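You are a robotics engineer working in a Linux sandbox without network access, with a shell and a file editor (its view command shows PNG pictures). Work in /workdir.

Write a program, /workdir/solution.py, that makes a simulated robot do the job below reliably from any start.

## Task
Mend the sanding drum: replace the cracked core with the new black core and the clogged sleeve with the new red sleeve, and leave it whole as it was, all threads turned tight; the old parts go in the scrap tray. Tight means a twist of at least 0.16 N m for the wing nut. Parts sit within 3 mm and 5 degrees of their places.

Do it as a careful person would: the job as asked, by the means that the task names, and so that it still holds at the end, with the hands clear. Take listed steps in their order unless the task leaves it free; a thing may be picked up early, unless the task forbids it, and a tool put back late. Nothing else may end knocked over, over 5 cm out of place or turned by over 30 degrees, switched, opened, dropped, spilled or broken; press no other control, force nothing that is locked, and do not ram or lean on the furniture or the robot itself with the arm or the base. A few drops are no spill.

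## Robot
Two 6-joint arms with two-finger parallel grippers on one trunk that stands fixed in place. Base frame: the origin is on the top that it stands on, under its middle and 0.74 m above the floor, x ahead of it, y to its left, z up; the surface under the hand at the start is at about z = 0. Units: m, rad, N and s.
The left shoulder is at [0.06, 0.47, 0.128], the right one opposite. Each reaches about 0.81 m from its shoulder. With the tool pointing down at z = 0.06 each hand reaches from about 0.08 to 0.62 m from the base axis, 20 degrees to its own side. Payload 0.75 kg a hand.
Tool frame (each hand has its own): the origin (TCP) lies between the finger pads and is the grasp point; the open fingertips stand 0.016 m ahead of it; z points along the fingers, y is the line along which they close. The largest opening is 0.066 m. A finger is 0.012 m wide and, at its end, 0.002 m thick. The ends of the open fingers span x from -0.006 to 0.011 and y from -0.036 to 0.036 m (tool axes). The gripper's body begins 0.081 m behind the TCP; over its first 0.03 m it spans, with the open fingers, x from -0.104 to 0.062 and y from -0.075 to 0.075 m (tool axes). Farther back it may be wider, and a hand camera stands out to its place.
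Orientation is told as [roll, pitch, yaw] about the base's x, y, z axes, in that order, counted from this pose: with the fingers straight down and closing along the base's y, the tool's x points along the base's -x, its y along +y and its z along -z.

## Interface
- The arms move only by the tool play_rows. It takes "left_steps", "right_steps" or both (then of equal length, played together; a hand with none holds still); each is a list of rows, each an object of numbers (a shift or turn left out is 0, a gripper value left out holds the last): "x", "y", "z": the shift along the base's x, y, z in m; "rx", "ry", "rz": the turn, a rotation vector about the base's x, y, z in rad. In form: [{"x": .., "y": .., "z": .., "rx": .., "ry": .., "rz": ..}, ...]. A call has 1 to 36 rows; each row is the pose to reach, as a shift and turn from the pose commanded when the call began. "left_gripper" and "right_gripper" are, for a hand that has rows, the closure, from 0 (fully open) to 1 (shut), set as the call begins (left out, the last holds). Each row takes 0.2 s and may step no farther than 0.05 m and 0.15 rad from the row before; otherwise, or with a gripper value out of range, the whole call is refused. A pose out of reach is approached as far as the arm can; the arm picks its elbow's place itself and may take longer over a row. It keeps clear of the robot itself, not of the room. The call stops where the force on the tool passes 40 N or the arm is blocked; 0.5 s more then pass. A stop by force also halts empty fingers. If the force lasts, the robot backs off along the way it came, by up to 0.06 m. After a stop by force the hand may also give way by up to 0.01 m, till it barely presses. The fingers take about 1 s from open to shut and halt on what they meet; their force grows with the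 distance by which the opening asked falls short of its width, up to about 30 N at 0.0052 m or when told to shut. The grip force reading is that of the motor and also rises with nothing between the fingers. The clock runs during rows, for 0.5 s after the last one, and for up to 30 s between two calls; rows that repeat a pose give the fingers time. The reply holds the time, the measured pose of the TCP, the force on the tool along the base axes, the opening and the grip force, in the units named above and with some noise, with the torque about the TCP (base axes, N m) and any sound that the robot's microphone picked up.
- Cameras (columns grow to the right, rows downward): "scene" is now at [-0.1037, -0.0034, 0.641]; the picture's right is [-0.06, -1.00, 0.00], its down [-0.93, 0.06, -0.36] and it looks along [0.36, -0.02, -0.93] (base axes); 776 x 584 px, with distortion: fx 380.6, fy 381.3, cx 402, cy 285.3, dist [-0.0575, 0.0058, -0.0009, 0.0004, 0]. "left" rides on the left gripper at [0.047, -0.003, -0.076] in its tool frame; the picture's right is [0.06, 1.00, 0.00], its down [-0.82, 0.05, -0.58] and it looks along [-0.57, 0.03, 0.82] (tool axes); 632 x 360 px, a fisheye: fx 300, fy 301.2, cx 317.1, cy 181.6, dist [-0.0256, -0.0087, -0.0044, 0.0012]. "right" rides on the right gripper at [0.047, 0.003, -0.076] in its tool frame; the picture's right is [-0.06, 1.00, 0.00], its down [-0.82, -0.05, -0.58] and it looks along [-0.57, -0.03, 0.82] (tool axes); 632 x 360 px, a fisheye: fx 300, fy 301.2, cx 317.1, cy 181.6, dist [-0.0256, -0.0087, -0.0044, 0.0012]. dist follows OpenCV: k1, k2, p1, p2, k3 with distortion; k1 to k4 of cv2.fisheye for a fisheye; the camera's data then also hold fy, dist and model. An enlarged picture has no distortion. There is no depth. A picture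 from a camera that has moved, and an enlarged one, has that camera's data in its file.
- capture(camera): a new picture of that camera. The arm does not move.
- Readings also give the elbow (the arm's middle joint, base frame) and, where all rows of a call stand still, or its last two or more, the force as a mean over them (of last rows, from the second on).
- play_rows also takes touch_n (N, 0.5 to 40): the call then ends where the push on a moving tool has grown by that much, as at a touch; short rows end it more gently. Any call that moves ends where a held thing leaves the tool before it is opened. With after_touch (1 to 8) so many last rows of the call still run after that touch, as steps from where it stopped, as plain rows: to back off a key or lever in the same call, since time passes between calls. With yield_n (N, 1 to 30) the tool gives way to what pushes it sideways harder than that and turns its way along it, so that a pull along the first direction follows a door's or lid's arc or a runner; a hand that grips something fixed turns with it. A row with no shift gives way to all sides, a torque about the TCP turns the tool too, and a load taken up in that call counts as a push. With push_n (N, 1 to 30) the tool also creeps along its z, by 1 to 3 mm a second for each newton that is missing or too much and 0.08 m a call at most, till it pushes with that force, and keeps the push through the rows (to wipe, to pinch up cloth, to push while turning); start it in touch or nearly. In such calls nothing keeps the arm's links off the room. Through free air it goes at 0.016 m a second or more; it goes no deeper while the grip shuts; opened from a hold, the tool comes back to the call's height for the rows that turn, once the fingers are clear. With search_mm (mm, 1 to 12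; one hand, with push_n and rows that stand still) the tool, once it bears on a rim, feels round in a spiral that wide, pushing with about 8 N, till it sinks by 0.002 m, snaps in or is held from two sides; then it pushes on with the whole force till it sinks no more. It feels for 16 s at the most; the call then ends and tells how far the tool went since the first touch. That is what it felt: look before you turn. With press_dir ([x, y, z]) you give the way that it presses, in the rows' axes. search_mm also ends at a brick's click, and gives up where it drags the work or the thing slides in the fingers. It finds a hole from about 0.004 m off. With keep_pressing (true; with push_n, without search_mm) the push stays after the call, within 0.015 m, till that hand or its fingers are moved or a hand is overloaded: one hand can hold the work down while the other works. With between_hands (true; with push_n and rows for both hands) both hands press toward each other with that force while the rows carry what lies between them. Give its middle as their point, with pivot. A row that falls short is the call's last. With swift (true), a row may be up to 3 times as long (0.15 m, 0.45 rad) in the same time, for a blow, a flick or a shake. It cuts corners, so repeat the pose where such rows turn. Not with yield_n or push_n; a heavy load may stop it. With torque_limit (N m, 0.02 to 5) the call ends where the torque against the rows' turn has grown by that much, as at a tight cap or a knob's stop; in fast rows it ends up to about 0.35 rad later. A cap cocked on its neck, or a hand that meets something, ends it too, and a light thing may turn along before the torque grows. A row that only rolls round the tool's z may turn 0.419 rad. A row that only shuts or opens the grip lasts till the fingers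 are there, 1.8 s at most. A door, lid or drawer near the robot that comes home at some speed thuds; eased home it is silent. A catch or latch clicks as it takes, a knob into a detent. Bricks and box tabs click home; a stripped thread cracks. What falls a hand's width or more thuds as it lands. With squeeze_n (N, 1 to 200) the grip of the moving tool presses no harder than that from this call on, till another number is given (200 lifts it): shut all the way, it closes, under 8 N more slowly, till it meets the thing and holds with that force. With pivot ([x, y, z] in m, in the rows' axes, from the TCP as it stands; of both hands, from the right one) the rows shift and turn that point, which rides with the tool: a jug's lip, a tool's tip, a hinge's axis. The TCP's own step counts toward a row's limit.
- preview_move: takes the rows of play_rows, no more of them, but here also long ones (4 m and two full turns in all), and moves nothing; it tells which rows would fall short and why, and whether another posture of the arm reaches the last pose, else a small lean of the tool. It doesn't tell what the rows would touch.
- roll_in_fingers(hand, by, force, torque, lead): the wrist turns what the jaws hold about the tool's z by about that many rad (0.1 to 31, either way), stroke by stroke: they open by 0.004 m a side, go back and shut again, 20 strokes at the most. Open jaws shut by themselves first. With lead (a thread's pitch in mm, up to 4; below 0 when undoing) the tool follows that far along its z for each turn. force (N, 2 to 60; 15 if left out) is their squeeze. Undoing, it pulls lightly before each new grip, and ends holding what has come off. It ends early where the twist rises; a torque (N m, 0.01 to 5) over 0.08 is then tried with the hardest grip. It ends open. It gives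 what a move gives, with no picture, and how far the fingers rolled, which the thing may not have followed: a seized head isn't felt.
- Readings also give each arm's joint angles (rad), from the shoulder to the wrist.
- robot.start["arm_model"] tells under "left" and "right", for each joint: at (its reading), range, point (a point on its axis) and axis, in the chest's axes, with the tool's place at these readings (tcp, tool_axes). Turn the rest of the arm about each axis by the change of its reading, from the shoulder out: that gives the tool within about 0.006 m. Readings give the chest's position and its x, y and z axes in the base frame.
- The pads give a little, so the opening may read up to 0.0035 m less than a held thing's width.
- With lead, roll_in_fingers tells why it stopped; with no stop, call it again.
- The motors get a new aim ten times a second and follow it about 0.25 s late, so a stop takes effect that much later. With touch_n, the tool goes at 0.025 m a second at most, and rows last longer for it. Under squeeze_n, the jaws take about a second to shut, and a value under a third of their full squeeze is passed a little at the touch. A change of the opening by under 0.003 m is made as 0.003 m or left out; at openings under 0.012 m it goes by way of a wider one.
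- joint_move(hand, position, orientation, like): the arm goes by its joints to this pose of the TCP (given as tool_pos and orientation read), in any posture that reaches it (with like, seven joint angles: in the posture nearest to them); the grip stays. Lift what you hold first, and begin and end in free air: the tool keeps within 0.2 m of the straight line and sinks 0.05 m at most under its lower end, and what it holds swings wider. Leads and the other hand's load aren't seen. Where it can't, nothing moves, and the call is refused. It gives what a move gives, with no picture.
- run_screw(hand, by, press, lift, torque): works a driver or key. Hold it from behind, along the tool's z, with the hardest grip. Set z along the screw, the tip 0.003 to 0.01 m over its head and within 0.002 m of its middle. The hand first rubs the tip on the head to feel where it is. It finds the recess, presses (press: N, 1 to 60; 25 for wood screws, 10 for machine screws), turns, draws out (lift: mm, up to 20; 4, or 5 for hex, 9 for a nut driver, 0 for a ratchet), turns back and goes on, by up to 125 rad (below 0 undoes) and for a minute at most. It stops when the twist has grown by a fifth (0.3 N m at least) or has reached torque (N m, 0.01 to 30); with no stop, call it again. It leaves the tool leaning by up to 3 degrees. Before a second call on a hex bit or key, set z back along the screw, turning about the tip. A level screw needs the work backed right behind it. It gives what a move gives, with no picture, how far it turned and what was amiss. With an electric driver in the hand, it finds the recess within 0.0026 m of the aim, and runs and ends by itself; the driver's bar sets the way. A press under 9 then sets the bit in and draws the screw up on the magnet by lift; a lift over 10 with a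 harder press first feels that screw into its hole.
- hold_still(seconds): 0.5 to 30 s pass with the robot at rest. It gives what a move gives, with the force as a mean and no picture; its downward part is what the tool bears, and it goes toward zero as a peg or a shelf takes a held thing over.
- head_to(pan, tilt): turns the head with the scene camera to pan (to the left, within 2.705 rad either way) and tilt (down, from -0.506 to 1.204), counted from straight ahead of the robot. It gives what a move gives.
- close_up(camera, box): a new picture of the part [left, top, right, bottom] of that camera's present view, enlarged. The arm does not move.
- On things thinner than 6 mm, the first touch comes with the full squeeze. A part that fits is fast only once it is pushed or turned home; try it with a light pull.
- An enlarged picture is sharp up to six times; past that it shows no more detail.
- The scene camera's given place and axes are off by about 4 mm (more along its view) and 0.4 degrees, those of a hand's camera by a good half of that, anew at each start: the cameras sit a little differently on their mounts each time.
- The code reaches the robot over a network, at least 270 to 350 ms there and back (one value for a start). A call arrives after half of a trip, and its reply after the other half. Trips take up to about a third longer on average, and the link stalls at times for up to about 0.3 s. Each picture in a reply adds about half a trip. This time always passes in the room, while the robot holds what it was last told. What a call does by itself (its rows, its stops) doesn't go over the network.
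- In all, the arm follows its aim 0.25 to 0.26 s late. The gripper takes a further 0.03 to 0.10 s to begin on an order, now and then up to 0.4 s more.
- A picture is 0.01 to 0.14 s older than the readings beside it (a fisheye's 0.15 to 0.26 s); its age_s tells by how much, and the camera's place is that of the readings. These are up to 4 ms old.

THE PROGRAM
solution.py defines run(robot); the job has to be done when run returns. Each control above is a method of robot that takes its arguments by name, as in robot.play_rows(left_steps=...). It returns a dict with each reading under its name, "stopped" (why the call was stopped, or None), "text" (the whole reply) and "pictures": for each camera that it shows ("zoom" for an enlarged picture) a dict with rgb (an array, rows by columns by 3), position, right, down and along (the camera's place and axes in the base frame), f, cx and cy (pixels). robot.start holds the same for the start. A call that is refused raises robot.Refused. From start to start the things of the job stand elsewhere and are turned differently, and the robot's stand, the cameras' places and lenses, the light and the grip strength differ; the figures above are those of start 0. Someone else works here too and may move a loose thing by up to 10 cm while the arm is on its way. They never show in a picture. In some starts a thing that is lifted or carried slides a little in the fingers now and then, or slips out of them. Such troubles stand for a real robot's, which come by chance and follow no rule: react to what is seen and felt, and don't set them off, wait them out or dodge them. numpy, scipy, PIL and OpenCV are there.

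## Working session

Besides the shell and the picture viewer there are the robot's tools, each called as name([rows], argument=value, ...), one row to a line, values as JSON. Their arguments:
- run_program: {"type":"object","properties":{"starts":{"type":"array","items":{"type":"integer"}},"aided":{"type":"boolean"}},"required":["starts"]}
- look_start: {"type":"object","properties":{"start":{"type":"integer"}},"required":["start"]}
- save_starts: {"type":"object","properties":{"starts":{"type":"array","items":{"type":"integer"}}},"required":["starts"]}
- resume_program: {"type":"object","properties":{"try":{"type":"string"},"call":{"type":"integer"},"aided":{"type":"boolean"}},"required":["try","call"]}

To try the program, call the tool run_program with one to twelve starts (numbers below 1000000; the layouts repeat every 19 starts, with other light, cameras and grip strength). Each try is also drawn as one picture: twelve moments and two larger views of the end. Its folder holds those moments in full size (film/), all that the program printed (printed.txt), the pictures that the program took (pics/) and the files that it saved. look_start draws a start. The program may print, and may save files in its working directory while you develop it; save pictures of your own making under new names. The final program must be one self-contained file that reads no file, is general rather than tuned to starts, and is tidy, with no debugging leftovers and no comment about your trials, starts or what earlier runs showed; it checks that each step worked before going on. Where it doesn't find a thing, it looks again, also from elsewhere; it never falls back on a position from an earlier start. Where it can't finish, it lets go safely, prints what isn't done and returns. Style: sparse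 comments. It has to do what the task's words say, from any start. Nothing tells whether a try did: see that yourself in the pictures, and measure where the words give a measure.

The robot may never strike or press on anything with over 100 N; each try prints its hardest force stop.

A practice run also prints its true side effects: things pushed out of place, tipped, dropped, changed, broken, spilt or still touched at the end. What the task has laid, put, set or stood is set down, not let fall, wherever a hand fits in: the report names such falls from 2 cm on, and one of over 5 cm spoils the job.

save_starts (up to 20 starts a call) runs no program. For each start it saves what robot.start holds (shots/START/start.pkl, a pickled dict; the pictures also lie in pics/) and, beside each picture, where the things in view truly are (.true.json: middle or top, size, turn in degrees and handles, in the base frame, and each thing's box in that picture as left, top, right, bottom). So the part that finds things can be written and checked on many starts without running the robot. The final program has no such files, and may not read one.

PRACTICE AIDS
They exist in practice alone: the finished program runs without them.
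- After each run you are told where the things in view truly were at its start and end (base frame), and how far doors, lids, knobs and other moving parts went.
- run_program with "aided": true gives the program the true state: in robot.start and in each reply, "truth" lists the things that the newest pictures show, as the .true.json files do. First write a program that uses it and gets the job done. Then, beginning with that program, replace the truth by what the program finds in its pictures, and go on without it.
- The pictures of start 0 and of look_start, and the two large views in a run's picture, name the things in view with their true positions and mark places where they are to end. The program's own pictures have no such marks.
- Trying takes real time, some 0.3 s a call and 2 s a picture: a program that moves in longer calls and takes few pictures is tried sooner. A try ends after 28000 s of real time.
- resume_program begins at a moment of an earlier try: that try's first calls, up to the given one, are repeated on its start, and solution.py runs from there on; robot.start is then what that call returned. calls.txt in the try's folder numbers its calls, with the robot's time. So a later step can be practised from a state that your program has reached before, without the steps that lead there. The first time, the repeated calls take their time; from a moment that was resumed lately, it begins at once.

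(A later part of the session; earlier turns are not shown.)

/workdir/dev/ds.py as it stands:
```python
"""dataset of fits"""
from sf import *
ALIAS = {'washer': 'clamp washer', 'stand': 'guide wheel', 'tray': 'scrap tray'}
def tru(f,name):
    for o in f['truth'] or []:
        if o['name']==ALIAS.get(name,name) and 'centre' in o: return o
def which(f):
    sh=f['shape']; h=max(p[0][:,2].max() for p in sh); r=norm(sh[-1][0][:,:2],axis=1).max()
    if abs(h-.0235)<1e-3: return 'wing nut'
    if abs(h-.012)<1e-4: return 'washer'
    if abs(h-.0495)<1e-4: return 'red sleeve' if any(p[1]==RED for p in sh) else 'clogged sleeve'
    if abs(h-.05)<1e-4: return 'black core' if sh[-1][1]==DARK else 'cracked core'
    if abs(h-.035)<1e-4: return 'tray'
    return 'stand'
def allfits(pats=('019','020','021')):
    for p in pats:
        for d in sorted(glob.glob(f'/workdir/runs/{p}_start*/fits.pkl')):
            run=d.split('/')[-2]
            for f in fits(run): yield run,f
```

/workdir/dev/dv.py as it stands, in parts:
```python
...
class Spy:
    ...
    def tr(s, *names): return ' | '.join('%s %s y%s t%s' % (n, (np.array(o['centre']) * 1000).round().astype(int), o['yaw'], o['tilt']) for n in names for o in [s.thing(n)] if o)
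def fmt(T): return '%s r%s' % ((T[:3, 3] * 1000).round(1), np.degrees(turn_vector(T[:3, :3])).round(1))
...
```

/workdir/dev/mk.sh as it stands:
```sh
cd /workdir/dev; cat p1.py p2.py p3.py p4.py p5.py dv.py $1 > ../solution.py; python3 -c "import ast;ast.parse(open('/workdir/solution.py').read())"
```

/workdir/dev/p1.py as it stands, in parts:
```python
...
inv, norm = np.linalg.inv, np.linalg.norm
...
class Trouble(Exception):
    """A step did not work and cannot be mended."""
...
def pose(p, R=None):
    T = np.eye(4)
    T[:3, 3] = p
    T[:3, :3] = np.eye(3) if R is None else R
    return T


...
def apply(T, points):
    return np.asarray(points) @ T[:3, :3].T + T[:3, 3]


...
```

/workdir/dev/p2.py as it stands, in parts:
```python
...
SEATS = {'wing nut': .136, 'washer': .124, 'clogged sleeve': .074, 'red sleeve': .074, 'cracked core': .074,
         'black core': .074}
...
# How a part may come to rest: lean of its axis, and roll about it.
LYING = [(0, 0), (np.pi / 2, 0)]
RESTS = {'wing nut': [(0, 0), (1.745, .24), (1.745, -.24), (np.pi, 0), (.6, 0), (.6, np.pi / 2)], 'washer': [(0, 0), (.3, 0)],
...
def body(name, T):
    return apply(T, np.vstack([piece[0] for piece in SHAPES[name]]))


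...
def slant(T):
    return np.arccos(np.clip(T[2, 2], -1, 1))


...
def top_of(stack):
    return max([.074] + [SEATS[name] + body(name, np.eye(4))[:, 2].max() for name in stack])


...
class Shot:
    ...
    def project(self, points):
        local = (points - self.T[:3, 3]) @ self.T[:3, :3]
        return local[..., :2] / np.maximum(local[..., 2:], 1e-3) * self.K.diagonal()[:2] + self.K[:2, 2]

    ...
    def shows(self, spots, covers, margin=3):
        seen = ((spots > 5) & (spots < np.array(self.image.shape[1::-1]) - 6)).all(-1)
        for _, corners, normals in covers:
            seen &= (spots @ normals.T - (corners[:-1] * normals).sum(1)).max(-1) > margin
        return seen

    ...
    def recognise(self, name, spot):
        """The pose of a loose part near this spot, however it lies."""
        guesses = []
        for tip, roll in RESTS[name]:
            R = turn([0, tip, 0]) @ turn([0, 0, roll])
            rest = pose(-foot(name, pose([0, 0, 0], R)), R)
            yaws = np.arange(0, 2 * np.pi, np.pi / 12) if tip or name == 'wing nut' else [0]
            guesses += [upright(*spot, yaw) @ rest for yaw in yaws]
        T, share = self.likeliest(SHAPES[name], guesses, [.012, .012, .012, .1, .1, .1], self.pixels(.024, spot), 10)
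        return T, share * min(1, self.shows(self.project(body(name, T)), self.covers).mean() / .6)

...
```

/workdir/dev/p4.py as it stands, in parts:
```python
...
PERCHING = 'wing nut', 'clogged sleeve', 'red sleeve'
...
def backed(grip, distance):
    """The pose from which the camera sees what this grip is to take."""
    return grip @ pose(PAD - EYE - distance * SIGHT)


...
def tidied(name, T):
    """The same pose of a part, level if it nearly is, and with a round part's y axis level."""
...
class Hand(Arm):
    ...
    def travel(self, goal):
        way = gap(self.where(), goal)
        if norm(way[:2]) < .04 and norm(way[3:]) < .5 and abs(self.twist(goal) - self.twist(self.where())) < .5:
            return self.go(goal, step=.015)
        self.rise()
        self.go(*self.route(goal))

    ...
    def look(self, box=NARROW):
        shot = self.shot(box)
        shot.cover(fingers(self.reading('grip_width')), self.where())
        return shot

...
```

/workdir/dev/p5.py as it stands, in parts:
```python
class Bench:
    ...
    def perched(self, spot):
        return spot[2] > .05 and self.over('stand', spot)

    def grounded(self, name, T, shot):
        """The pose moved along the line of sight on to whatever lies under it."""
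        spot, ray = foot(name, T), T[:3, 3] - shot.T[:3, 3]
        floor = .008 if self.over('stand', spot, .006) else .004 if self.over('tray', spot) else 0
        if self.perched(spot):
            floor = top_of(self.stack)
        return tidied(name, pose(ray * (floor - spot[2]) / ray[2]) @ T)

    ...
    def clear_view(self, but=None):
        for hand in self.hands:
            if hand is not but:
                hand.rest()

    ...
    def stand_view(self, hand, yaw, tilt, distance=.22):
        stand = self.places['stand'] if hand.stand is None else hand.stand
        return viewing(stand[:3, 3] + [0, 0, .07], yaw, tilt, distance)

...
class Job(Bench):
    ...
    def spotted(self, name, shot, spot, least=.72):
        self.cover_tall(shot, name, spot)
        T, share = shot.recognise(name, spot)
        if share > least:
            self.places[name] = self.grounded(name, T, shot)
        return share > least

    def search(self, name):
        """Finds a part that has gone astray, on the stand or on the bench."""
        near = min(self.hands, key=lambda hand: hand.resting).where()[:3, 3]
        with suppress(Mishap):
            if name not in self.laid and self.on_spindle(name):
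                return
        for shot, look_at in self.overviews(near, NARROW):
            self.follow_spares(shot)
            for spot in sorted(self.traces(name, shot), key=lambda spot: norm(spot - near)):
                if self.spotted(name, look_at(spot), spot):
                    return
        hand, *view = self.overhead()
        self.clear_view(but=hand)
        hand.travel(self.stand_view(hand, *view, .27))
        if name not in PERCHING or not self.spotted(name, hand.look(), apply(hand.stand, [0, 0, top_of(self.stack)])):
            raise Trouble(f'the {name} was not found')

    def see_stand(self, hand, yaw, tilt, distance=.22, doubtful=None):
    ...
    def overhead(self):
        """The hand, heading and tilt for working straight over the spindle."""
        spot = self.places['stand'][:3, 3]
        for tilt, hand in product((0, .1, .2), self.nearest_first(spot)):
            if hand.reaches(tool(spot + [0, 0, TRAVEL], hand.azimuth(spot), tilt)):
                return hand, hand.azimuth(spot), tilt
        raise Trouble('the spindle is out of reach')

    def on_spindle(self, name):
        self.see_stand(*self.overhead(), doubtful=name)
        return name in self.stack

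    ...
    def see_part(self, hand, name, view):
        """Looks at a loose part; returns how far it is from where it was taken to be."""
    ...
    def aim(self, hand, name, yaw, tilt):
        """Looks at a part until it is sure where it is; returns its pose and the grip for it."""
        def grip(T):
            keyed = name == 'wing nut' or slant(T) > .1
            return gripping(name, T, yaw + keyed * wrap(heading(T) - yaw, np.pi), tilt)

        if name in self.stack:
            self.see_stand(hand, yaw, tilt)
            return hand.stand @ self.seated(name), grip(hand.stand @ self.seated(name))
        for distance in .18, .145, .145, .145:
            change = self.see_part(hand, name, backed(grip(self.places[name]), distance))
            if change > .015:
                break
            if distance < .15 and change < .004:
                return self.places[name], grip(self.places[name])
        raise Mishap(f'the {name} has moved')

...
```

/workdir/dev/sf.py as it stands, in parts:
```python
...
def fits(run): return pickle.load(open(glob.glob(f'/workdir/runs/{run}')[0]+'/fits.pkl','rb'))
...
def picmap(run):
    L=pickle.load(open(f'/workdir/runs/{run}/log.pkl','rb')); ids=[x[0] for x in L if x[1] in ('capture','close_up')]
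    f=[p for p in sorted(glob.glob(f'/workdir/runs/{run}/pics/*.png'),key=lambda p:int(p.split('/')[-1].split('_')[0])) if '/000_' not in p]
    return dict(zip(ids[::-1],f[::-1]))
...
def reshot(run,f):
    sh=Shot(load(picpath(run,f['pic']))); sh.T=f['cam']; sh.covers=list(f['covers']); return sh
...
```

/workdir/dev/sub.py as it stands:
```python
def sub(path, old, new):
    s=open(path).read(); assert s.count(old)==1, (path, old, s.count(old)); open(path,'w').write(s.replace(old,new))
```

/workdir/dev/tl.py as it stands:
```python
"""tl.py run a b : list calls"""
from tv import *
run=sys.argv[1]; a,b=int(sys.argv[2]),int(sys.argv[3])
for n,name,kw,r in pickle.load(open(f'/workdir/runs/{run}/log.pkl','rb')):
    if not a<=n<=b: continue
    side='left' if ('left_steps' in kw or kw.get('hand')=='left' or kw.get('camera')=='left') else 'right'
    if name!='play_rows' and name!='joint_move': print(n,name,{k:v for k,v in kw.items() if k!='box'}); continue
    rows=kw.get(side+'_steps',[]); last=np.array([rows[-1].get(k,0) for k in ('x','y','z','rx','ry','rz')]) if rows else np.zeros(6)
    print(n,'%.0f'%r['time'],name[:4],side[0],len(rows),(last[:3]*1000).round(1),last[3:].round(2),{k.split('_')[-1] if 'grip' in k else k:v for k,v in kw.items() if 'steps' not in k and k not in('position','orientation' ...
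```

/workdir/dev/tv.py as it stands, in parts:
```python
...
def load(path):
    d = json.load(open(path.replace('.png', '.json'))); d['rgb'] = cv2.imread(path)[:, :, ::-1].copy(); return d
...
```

```bash
cd /workdir/dev; python3 - <<'E'
from sub import sub
sub('p2.py', "LYING = [(0, 0), (np.pi / 2, 0)]", "LYING = [(0, 0), (np.pi / 2, 0), (.5, 0)]")
sub('p5.py', """        if self.perched(spot):
            floor = top_of(self.stack)
        return tidied(name, pose(ray * (floor - spot[2]) / ray[2]) @ T)""", """        return tidied(name, T if self.perched(spot) else pose(ray * (floor - spot[2]) / ray[2]) @ T)""")
sub('p5.py', """        with suppress(Mishap):
            if name not in self.laid and self.on_spindle(name):
                return
        for shot""", """        if name not in self.laid and self.on_stand(name):
            return
        for shot""")
sub('p5.py', """        hand, *view = self.overhead()
        self.clear_view(but=hand)
        hand.travel(self.stand_view(hand, *view, .27))
        if name not in PERCHING or not self.spotted(name, hand.look(), apply(hand.stand, [0, 0, top_of(self.stack)])):
            raise Trouble(f'the {name} was not found')
""", """        raise Trouble(f'the {name} was not found')
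""")
sub('p5.py', """    def search(self, name):""", '''    def on_stand(self, name):
        """Whether a part that slipped has come down on the spindle or on top of the stack."""
        hand, *view = self.overhead()
        if name in PERCHING:
            self.clear_view(but=hand)
            hand.travel(self.stand_view(hand, *view, .26))
            spot = apply(hand.stand, [0, 0, top_of(self.stack) - .005])
            if self.spotted(name, hand.look(), spot):
                miss = inv(hand.stand) @ self.places[name]
                if norm(miss[:2, 3]) > .004 or miss[2, 3] > SEATS[name] + .025:
                    return True
                del self.places[name]
        return self.on_spindle(name)

    def search(self, name):''')
E
cat > t21.py <<'E'
from ds import *
for run,pic,name in (('031_start58',366,'red sleeve'),('031_start58',255,'red sleeve'),('030_start58',116,'clogged sleeve'),('030_start58',116,'wing nut'),('030_start58',101,'wing nut'),('031_start58',232,'red sleeve')):
    f=[f for f in fits(run) if f['pic']==pic][0]; sh=reshot(run,f); t0=time.time()
    T,q=sh.recognise(name,np.array([.298,.087,.119+.012*(pic==101)])); print(run,pic,name,q,fmt(T),np.degrees(slant(T)),apply(T,[0,0,.025]),tru(f,name) and tru(f,name)['centre'],time.time()-t0)
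E
python3 t21.py; python3 sf.py 3 400 031_start58:255,366,278
```

```text
031_start58 366 red sleeve 0.7411764705882353 [299.9  84.5 116.5] r[ 12.2  30.4 -69. ] 30.69902426688605 [0.3068 0.0738 0.138 ] [0.308, 0.078, 0.138] 1.1869490146636963
031_start58 255 red sleeve 0.9181818181818182 [300.2  84.6 116.7] r[ 10.9  31.2 -74.1] 30.7124653216563 [0.3071 0.0738 0.1382] [0.308, 0.078, 0.138] 0.889035701751709
030_start58 116 clogged sleeve 0.5900621118012422 [257.3  99.2 131.5] r[ 0.5 89.5 -0.5] 89.52182367268888 [0.2823 0.0989 0.1317] [0.3, 0.09, 0.099] 1.0288026332855225
030_start58 116 wing nut 0.6018518518518519 [319.3  86.6 125.4] r[ 129.2  -15.9 -111.3] 98.55270674892672 [0.2946 0.0868 0.1217] [0.171, 0.094, 0.012] 1.997938871383667
030_start58 101 wing nut 0.5909090909090909 [272.1  94.8 129.2] r[-25.3  96.8   0.2] 100.03739123771415 [0.2959 0.1011 0.1248] [0.171, 0.094, 0.012] 2.0711684226989746
031_start58 232 red sleeve 0.23484848484848486 [295.8 106.9 128.6] r[ 18.3  25.9 -72.3] 29.572231759690546 [0.2996 0.0952 0.1503] [0.212, 0.269, 0.025] 0.89042067527771
```

View /tmp/a.png

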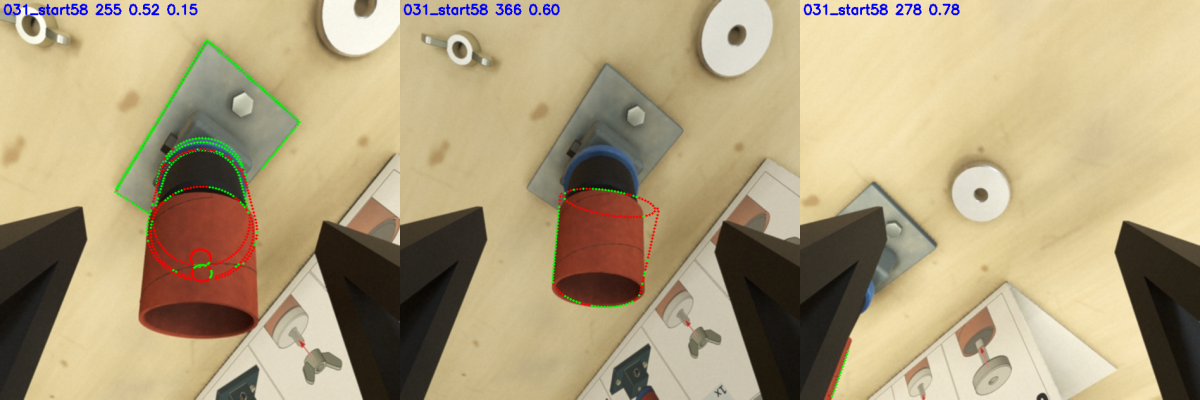

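```bash
cd /workdir/dev; cat > t22.py <<'E'
from ds import *
run='031_start58'
for f in fits(run):
    if f['pic']==278:
        sh=reshot(run,f); print(f['who'],fmt(f['cam']),fmt(f['T']),f['q'],sh.image.shape,len(f['covers']))
        u=sh.project(body('red sleeve',f['T'])); print(u.min(0),u.max(0),sh.shows(u,sh.covers).mean())
print([ (k,v.split('/')[-1]) for k,v in picmap(run).items() if 250<k<290])
E
python3 t22.py; grep -n "^27[0-9] " ../runs/031_start58/trace.txt | cut -c1-150
```

```text
spotted:recognise [245.3 300.7 310.6] r[132.3  63.4  19.8] [335.3 -67.8  32.1] r[-21.   92.7  19.2] 0.78125 (632, 632, 3) 7
[-25.3487 536.5451] [ 75.1952 625.5117] 0.5
[(288, '333_zoom.png'), (284, '329_zoom.png'), (278, '322_zoom.png'), (277, '321_zoom.png'), (275, '319_zoom.png'), (274, '318_zoom.png'), (273, '317_zoom.png'), (272, '316_zoom.png'), (271, '315_zoom.png'), (270, '314_zoom.png'), (268, '312_zoom.png'), (267, '311_zoom.png'), (266, '310_zoom.png'), (265, '309_zoom.png'), (264, '308_zoom.png'), (263, '307_scene.png'), (261, '305_zoom.png'), (260, '304_zoom.png'), (259, '303_zoom.png'), (258, '302_scene.png'), (255, '299_zoom.png')]
112:271 538s     recognise spotted q0.41 [313.1  33.9  37.4] r[ 53.3  80.2 -51.8] at [332  34   0]
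113:272 538s     recognise spotted q0.43 [313.7  28.6  27.8] r[ 52.3  78.3 -52.2] at [324   7   0]
114:273 538s     recognise spotted q0.00 [301.5   9.5  26. ] r[ 110.4   29.6 -110.4] at [280  -3   0]
115:274 538s     recognise spotted q0.50 [334.9 -24.   17.2] r[-85.3  57.1  86.1] at [349  -5   0]
116:275 538s     recognise spotted q0.47 [442.2 145.4  26. ] r[ 64.3  74.1 -62.7] at [433 105   0]
117:278 547s     recognise spotted q0.78 [335.3 -67.8  32.1] r[-21.   92.7  19.2] at [376 -44   0]
118:278 547s   search [336.1 -71.1  29.7] r[-20.9  92.7  19.3] foot [358 -60   0] red sleeve [308  78 138] y113.0 t31
119:278 547s   plan ('red sleeve', 'stand') -> NONE
```

```bash
cd /workdir/dev; python3 - <<'E'
from sub import sub
sub('p2.py', """        return T, share * min(1, self.shows(self.project(body(name, T)), self.covers).mean() / .6)""",
"""        inside = np.linspace(body(name, T), body(name, T).mean(0), 4)
        return T, share * min(1, self.shows(self.project(inside), self.covers).mean() / .6)""")
E
sh mk.sh e16.py; echo "FIRST, CHOSEN, RESUME = 8, {5: (2, .1), 7: (2, .12)}, '031_start58/cp232'" >> ../solution.py
```

```text
(no output)
```

resume_program(try="031_start58", call=232, aided=true)

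```text
start 58: the program ran to its end; ended at 1085 s after 312 calls; force stops 0; side effects: none; picture: runs/032_start58/film.png
truly, at the start (base frame, m): guide wheel middle [0.3, 0.09, 0.068], turned -90.0 degrees; black core middle [0.197, 0.394, 0.025], turned 142.0 degrees; red sleeve middle [0.212, 0.269, 0.025], turned 114.0 degrees; clamp washer middle [0.3, 0.09, 0.13], turned -90.0 degrees; wing nut middle [0.3, 0.09, 0.149], turned -90.0 degrees; clogged sleeve middle [0.3, 0.09, 0.099], turned -90.0 degrees; scrap tray top [0.167, -0.215, 0.004], turned -93.0 degrees; scrap tray middle [0.167, -0.215, 0.018], turned -93.0 degrees
truly, at the end (base frame, m): guide wheel middle [0.3, 0.09, 0.068], turned -91.0 degrees; red sleeve middle [0.3, 0.091, 0.099], turned 126.0 degrees; clamp washer middle [0.3, 0.09, 0.13], turned -43.0 degrees; wing nut middle [0.3, 0.09, 0.149], turned 37.0 degrees; cracked core middle [0.165, -0.251, 0.029], turned -93.0 degrees; clogged sleeve middle [0.17, -0.179, 0.029], turned -73.0 degrees; scrap tray top [0.168, -0.213, 0.004], turned -92.0 degrees; scrap tray middle [0.168, -0.213, 0.018], turned -92.0 degrees
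DROP red sleeve [309  70 171]
Trying again: the red sleeve has left the fingers.
Trying again: the red sleeve is not where it was.
Trying again: the washer has moved.
Trying again: the left arm was stopped.
DROP wing nut [310  72 172]
Trying again: the wing nut has left the fingers.
mended 544 1080s
```

```bash
cd /workdir/dev; cat > tr.sh <<'E'
#!/bin/sh
# tr.sh run from to : trace without the small stuff
awk -v a=${2:-0} -v b=${3:-99999} '$1>=a && $1<=b' /workdir/runs/$1/trace.txt | grep -v "PREVIEW\|recognise.*q0.[0-4]\|settle\|match see_held\|fit see_spindle" | cut -c1-${4:-165}
E
chmod +x tr.sh; ./tr.sh 032_start58 251 480
```

```text
251 503s DROP red sleeve 2 u0.10 [309.2  70.  170.6] r[  0.1   0.2 -57.7]
253 506s MISHAP thread_on Mishap('the red sleeve has left the fingers') ['thread_on:1223', 'dropping:1412']
253 506s STEP carry red sleeve stand
253 506s STEP search red sleeve
255 508s     recognise spotted q0.70 [300.8  84.1 116.3] r[ 13.2  28.8 -57.6] at [299  87 119]
257 511s     match see_stand q0.53 [299.1  85.3  -0.5] r[-0.5 -0.2 -0.7] d [ 0.  -1.4  0. ]
257 511s     match see_stand q0.26 [299.1  85.4   0.4] r[ 1.   1.1 -0.7] d [-0.1 -1.3  0.9]
257 511s   see_stand l [298.7  86.7  -0.4] r[ 0.   0.  -0.8] off [-3.  3. -4. 16.  4.  8.] nut z145.1 yaw 9 n1 
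261 518s     recognise spotted q0.62 [419.   73.7  32.6] r[-117.4   18.8  116.5] at [391  68   0]
262 518s     recognise spotted q0.59 [425.   77.8   8.7] r[-45.3   6.1 144.5] at [417  86   0]
263 518s     recognise spotted q0.57 [393.5 100.7  14.4] r[ 10.5  89.4 -10.6] at [431 106   0]
267 525s     recognise spotted q0.57 [442.6  81.7  24.7] r[-122.3   17.7  114.9] at [420  85   0]
268 525s     recognise spotted q0.57 [400.1  96.6  16. ] r[ 12.9  84.1 -13.6] at [434 106   0]
287 561s     recognise spotted q0.84 [346.1 208.6  11.6] r[  8.4  30.8 -29.3] at [364 201   0]
287 561s   search [345.7 206.6  13.3] r[  8.3  30.8 -29.5] foot [357 200   0] red sleeve [309  79 138] y114.0 t31
287 561s   plan ('red sleeve', 'stand') -> NONE
290 569s   plan ('red sleeve', 'bench') -> left yaw -0.53 tilt 0.00 end 0.55
292 574s     match see_part q0.11 [346.9 209.3  13.3] r[  8.9  30.6 -30.2] d [1.2 2.8 0. ]
292 574s MISHAP see_part Mishap('the red sleeve is not where it was') ['see_part:1108']
293 577s STEP carry red sleeve stand
293 577s STEP search red sleeve
295 580s     recognise spotted q0.73 [300.8  84.1 116.2] r[ 10.1  30.8 -70.4] at [299  87 119]
295 580s   search [300.8  84.1 116.2] r[ 14.4  28.  -53. ] foot [308  74 103] red sleeve [309  79 138] y114.0 t31
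295 580s   plan ('red sleeve', 'stand') -> NONE
297 580s   plan ('red sleeve', 'bench') -> left yaw -0.95 tilt 0.00 end 0.53
299 584s     match see_part q1.00 [300.6  85.2 115.9] r[ 14.8  29.  -53.1] d [-0.2  1.1 -0.3]
299 584s   see_part red sleeve [309  79 138] y114.0 t31
301 586s     match see_part q0.99 [300.2  85.1 116.3] r[ 14.5  28.9 -53.7] d [-0.4 -0.1  0.4]
301 586s   see_part red sleeve [309  79 138] y114.0 t31
309 601s   pick l [297.8  85.4 176.3] r[ 14.7  28.8 -52.4] F[-6.6  9.8 -5.2] w0.0496 red sleeve [306  79 198] y114.0 t30
312 605s   see_held l [189.5 207.   59.4] r[  0.5   1.4 -48.8] F[-0.2 -1.7  4.4] w0.0496 red sleeve [189 211  85] y121.0 t0
317 614s   release l [190.4 210.8  -0.1] r[  0.7   1.2 -48.2] F[ 0.4 -1.   3.3] w0.0496 red sleeve [190 215  26] y121.0 t0
323 625s     match see_part q1.00 [189.4 211.5   1.1] r[  0.3   0.1 -46.9] d [-0.6  1.5  1.1]
323 625s   see_part red sleeve [190 215  25] y121.0 t0
325 625s   plan ('red sleeve', 'stand') -> left yaw -1.10 tilt 0.00 end 0.00
328 632s     match see_part q1.00 [189.6 210.8  -0.2] r[  0.    0.2 -46.7] d [ 0.3 -0.8 -1.4]
328 632s   see_part red sleeve [190 215  25] y121.0 t0
330 634s     match see_part q1.00 [189.8 210.9  -0.1] r[ -0.1   0.  -45.9] d [0.1 0.1 0.1]
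330 634s   see_part red sleeve [190 215  25] y121.0 t0
338 652s   pick l [189.9 210.8 173.3] r[  0.1  -0.1 -62.9] F[-0.2  0.6 -5.1] w0.0503 red sleeve [190 215 198] y121.0 t0
341 656s   see_held l [312.1  63.9 168.6] r[  0.2   0.7 -57.7] F[-6.9 10.  -5.3] w0.0503 red sleeve [312  68 194] y126.0 t1
352 675s   release l [300.1  86.2  73.2] r[ -0.2  -0.3 -58. ] F[ 0.5 -2.2  9.2] w0.0503 red sleeve [300  91  99] y126.0 t0
357 684s     match see_stand q0.46 [299.   87.3   3.5] r[ 0.   0.1 -0.7] d [-0.1  0.7  3.7]
357 684s     match see_stand q0.85 [299.   85.4  -1.6] r[-0.5  0.3 -0.7] d [-0.1 -1.2 -1.5]
357 684s   see_stand l [299.7  86.6  -1.5] r[ 0.   0.  -0.7] off [-3.  3. -4. 16.  5.  8.] nut z145.1 yaw 9 n2 
357 684s   carry red sleeve [300  91  99] y126.0 t0
357 684s STEP carry washer stand
359 684s   plan ('washer', 'stand') -> left yaw -0.27 tilt 0.00 end 0.00
361 689s     match see_part q0.65 [322.8 164.8   0.6] r[-0.1 -0.  -1.3] d [ -0.3 -45.7   0.5]
361 689s   see_part washer [322 167  12] y-75.0 t15
361 689s MISHAP pick Mishap('the washer has moved') ['pick:1130', 'aim:1127']
362 693s STEP carry washer stand
364 693s   plan ('washer', 'stand') -> left yaw -1.60 tilt 0.50 end 0.50
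366 699s     match see_part q0.55 [322.  164.9   0.5] r[ 0.  -0.  -1.3] d [-0.8  0.  -0.1]
366 699s     recognise see_part q0.99 [321.  162.4   6.6] r[ -5.2  18.9 147.6] at [323 165   1]
366 699s   see_part washer [322 167  12] y-75.0 t15
368 702s     match see_part q0.96 [321.5 161.7   6.6] r[-11.4  11.5  89.7] d [ 0.6 -0.   0.5]
368 702s   see_part washer [322 167  12] y-75.0 t15
377 721s   pick l [320.9 161.1 185.3] r[-11.3  11.3  89.6] F[ 0.  -0.8 -5.3] w0.0485 washer [321 166 190] y-75.0 t15
379 729s    SHORT time: 729.1
379 729s MISHAP thread_on Mishap('the left arm was stopped') ['thread_on:1218', 'travel:676', 'dropping:1414', 'go:626']
384 739s   see_held l [310.4 230.1  57.1] r[ -6.2   1.6 150.8] F[ 0.9 -0.4  4. ] w0.0485 washer [309 233  63] y-14.0 t5
389 748s   release l [312.1 229.    1. ] r[ -6.    1.2 151. ] F[0.1 0.  5.7] w0.0485 washer [311 232   7] y-14.0 t2
394 756s     match see_part q0.95 [311.3 228.3   1. ] r[  0.1  -0.2 151.1] d [ 1.3 -1.7  1. ]
394 756s   see_part washer [311 232   6] y-14.0 t0
395 759s STEP carry washer stand
397 759s   plan ('washer', 'stand') -> left yaw -0.51 tilt 0.00 end 0.00
399 762s     match see_part q0.98 [311.7 228.6   0.7] r[ -0.   -0.  150.3] d [ 0.5  0.3 -0.3]
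399 762s   see_part washer [311 232   6] y-14.0 t0
401 765s     match see_part q0.96 [311.8 228.7   0.3] r[ -0.1  -0.1 151.3] d [ 0.1  0.1 -0.3]
401 765s   see_part washer [311 232   6] y-14.0 t0
409 782s   pick l [312.3 228.4 185.1] r[  0.1   0.5 -28.6] F[ 0.7 -0.5 -5.6] w0.0485 washer [312 230 190] y-13.0 t0
412 785s   see_held l [312.9  61.9 179.5] r[ -0.7  -0.7 -58.3] F[ 4.4 -6.7  4.5] w0.0485 washer [313  66 186] y-43.0 t1
421 800s   release l [299.9  86.4 123.5] r[ -0.3  -0.6 -58.2] F[ 2.1 -3.2 15.2] w0.0485 washer [300  90 130] y-43.0 t0
426 808s     match see_stand q0.49 [300.1  85.7  -1.6] r[-0.7 -0.4 -0.7] d [ 0.5 -0.8 -0.3]
426 808s     match see_stand q0.93 [299.1  86.6   0. ] r[-0.   0.  -0.8] d [-0.5  0.1  1.3]
426 808s   see_stand l [299.2  86.7   0. ] r[ 0.   0.  -0.8] off [-3.  3. -4. 16.  5.  7.] nut z145.1 yaw 9 n3 
426 808s   carry washer [300  90 130] y-43.0 t0
426 808s STEP carry wing nut stand
428 808s   plan ('wing nut', 'stand') -> left yaw -1.28 tilt 0.00 end 0.00
430 812s     match see_part q0.90 [169.8  90.3  -0. ] r[  0.   -0.  -73.1] d [-0.2 -0.1  0.1]
430 812s   see_part wing nut [171  94  12] y17.0 t0
432 815s     match see_part q0.88 [170.2  90.3   0.8] r[  0.2   0.1 -73.6] d [ 0.4 -0.   0.8]
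432 815s   see_part wing nut [171  94  12] y17.0 t0
440 832s   pick l [170.6  90.3 182.6] r[ -0.1   0.2 -73.9] F[-0.2  0.3 -6.5] w0.0455 wing nut [172  94 195] y17.0 t1
443 835s   see_held l [315.3  65.6 179. ] r[  0.4   0.3 -56.9] F[ 4.  -7.8  3.5] w0.0455 wing nut [316  69 191] y33.0 t1
444 838s DROP wing nut 2 u0.12 [310.3  71.6 172.2] r[  0.3   0.5 -57.3]
446 840s MISHAP thread_on Mishap('the wing nut has left the fingers') ['thread_on:1223', 'dropping:1412']
447 842s STEP carry wing nut stand
447 842s STEP search wing nut
449 844s     recognise spotted q0.96 [313.1  72.3 135.2] r[  0.4  -0.1 124.3] at [300  87 131]
449 844s   search [313.1  72.3 135.2] r[  0.    0.  124.3] foot [313  72 135] wing nut [314  77 148] y35.0 t0
451 844s   plan ('wing nut', 'stand') -> left yaw -0.97 tilt 0.00 end 0.00
453 848s     match see_part q0.91 [313.1  73.  135.3] r[ -0.    0.1 124.5] d [-0.   0.7  0.2]
453 848s   see_part wing nut [314  77 148] y35.0 t0
455 851s     match see_part q0.90 [313.4  72.9 135.5] r[ -0.1   0.  124.6] d [ 0.3 -0.   0.2]
455 851s   see_part wing nut [314  77 148] y35.0 t0
464 866s   pick l [313.8  72.2 184.4] r[ -0.   -0.2 -55.4] F[-6.3  8.1 -4.8] w0.0451 wing nut [314  76 197] y35.0 t0
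467 868s   see_held l [312.7  62.1 174.4] r[  0.5   0.8 -57.5] F[-6.3 11.6 -4.2] w0.0451 wing nut [314  66 187] y33.0 t0
473 878s   release l [299.2  85.9 145.5] r[ -0.4  -0.7 -57.9] F[ 2.5 -4.6 13.8] w0.0451 wing nut [300  90 157] y32.0 t0
478 885s     match see_stand q0.82 [299.1  86.4   0.2] r[-0.   0.  -0.8] d [-0.2 -0.1  0.5]
478 885s     match see_stand q0.83 [299.1  86.4   0.4] r[-0.  -0.  -0.8] d [-0.2 -0.1  0.7]
478 885s     likeliest see_stand q0.92 [299.1  86.3 145.7] r[  0.3  -0.3 121.8]
478 885s   see_stand l [299.   86.5   0.4] r[ 0.   0.  -0.8] off [-3.  3. -4. 16.  5.  7.] nut z145.3 yaw 32 n4 wing nut [300  90 158] y32.0 t0
478 885s   carry wing nut [300  90 158] y32.0 t0
478 885s STEP tighten
480 888s     match see_stand q0.81 [299.   86.4  -0. ] r[-0.   0.  -0.8] d [-0.  -0.1 -0.4]
480 888s     match see_stand q0.81 [299.6  86.1   0. ] r[-0.1 -0.2 -0.1] d [ 0.5 -0.3 -0.4]
480 888s     likeliest see_stand q0.96 [299.2  86.3 145.5] r[  0.1  -0.4 122. ]
480 888s   see_stand l [299.   86.4   0. ] r[ 0.   0.  -0.1] off [-3.  3. -4. 16.  5.  7.] nut z145.5 yaw 32 n4 wing nut [300  90 158] y32.0 t0
```

```bash
cd /workdir/dev; python3 tl.py 032_start58 376 383 | cut -c1-200; python3 - <<'E'
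import pickle
for n,name,kw,r in pickle.load(open('../runs/032_start58/log.pkl','rb')):
    if n in (377,379): print(n,{k:v for k,v in r.items() if 'reach' in k or 'left_joint' in k})
E
grep "^37[89]" ../runs/032_start58/trace.txt | cut -c1-300;  python3 - <<'E'
import pickle
st=pickle.load(open('/workdir/shots/1/start.pkl','rb')); print(st['arm_model']['left']['range'])
E
```

```text
376 716 play l 1 [0. 0. 0.] [0. 0. 0.] {'squeeze_n': 28, 'gripper': 1.0} -> [320.6 168.7  24.9] [ 0.01 -0.49 -1.6 ] F [-2.3, 1.9, 1.4] T -0.03 w 0.0485 24.9  
377 721 play l 24 [ -1.9   0.3 191. ] [-0.02 -0.02  0.01] {} -> [321.2 168.2 203.2] [ 0.02 -0.49 -1.59] F [0.0, -0.8, -5.3] T 0.11 w 0.0485 26.2  
378 preview_move {'left_steps': [{'x': -0.0013536260187095306, 'y': -2.5666967113785466e-05, 'z': -0.015107496623321837, 'rx': 0.01932374238048967, 'ry': 0.045413592145919855, 'rz': 0.0072101575195844
379 729 play l 34 [-26.4 -68.1 -14.1] [ 0.18 -0.36 -2.55] {} -> [298.3  99.  204. ] [-0.02 -0.26  2.05] F [-6.3, 10.8, -4.6] T 0.0 w 0.0485 24.9  
380 730 play l 2 [  6.4 -11.   11.5] [-0.01 -0.    0.  ] {} -> [304.7  87.4 215.4] [-0.01 -0.24  2.05] F [-8.5, 13.2, -6.5] T -0.06 w 0.0485 25.3  
381 732 join l 0 [0. 0. 0.] [0. 0. 0.] {} -> [304.5  87.6 219.8] [-0.01 -0.26  2.05] F [-7.8, 13.7, -7.5] T -0.03 w 0.0485 24.7  
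382 preview_move {'left_steps': [{'x': -0.0015778804624210774, 'y': -0.000533348446089571, 'z': -0.007772811335949509, 'rx': 0.013413809431162561, 'ry': 0.024639945548483744, 'rz': 0.00911186864824290
383 739 play l 28 [   7.4  143.1 -145.5] [ 0.06 -0.02 -2.58] {} -> [310.6 231.3  80.3] [ 0.01 -0.27 -0.53] F [0.9, -0.4, 4.0] T 0.04 w 0.0485 25.0  
377 {'left_joint angles': [0.675, -0.072, 0.0, 1.817, 0.415, 1.11, -1.047]}
379 {'left_joint angles': [1.016, 0.485, 0.0, 0.981, -0.04, 1.929, 3.054], 'left hand out of reach, approached as far as the arm can': 'row 32 (row 32: joint 6 at its end (1 is at the shoulder); short by 0.003 m and 0.07 rad)'}
379 729s    SHORT time: 729.1
379 729s MISHAP thread_on Mishap('the left arm was stopped') ['thread_on:1218', 'travel:676', 'dropping:1414', 'go:626']
[[-3.05433, 3.05433], [-1.81514, 1.22173], [0.0, 0.0], [0.03491, 3.10669], [-3.05433, 3.05433], [-1.8326, 2.19911], [-3.05433, 3.05433]]
```

```bash
cd /workdir/dev; python3 - <<'E'
from sub import sub
sub('p5.py', """        for distance in .18, .145, .145, .145:
            change = self.see_part(hand, name, backed(grip(self.places[name]), distance))
            if change > .015:
""", """        planned = slant(self.places[name])
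        for distance in .18, .145, .145, .145:
            change = self.see_part(hand, name, backed(grip(self.places[name]), distance))
            if change > .015 or abs(slant(self.places[name]) - planned) > .1:
""")
sub('p5.py', "            hand.travel(self.stand_view(hand, *view, .26))\n", "            hand.travel(self.stand_view(hand, *view))\n")
E
sh mk.sh e16.py
```

```text
(no output)
```

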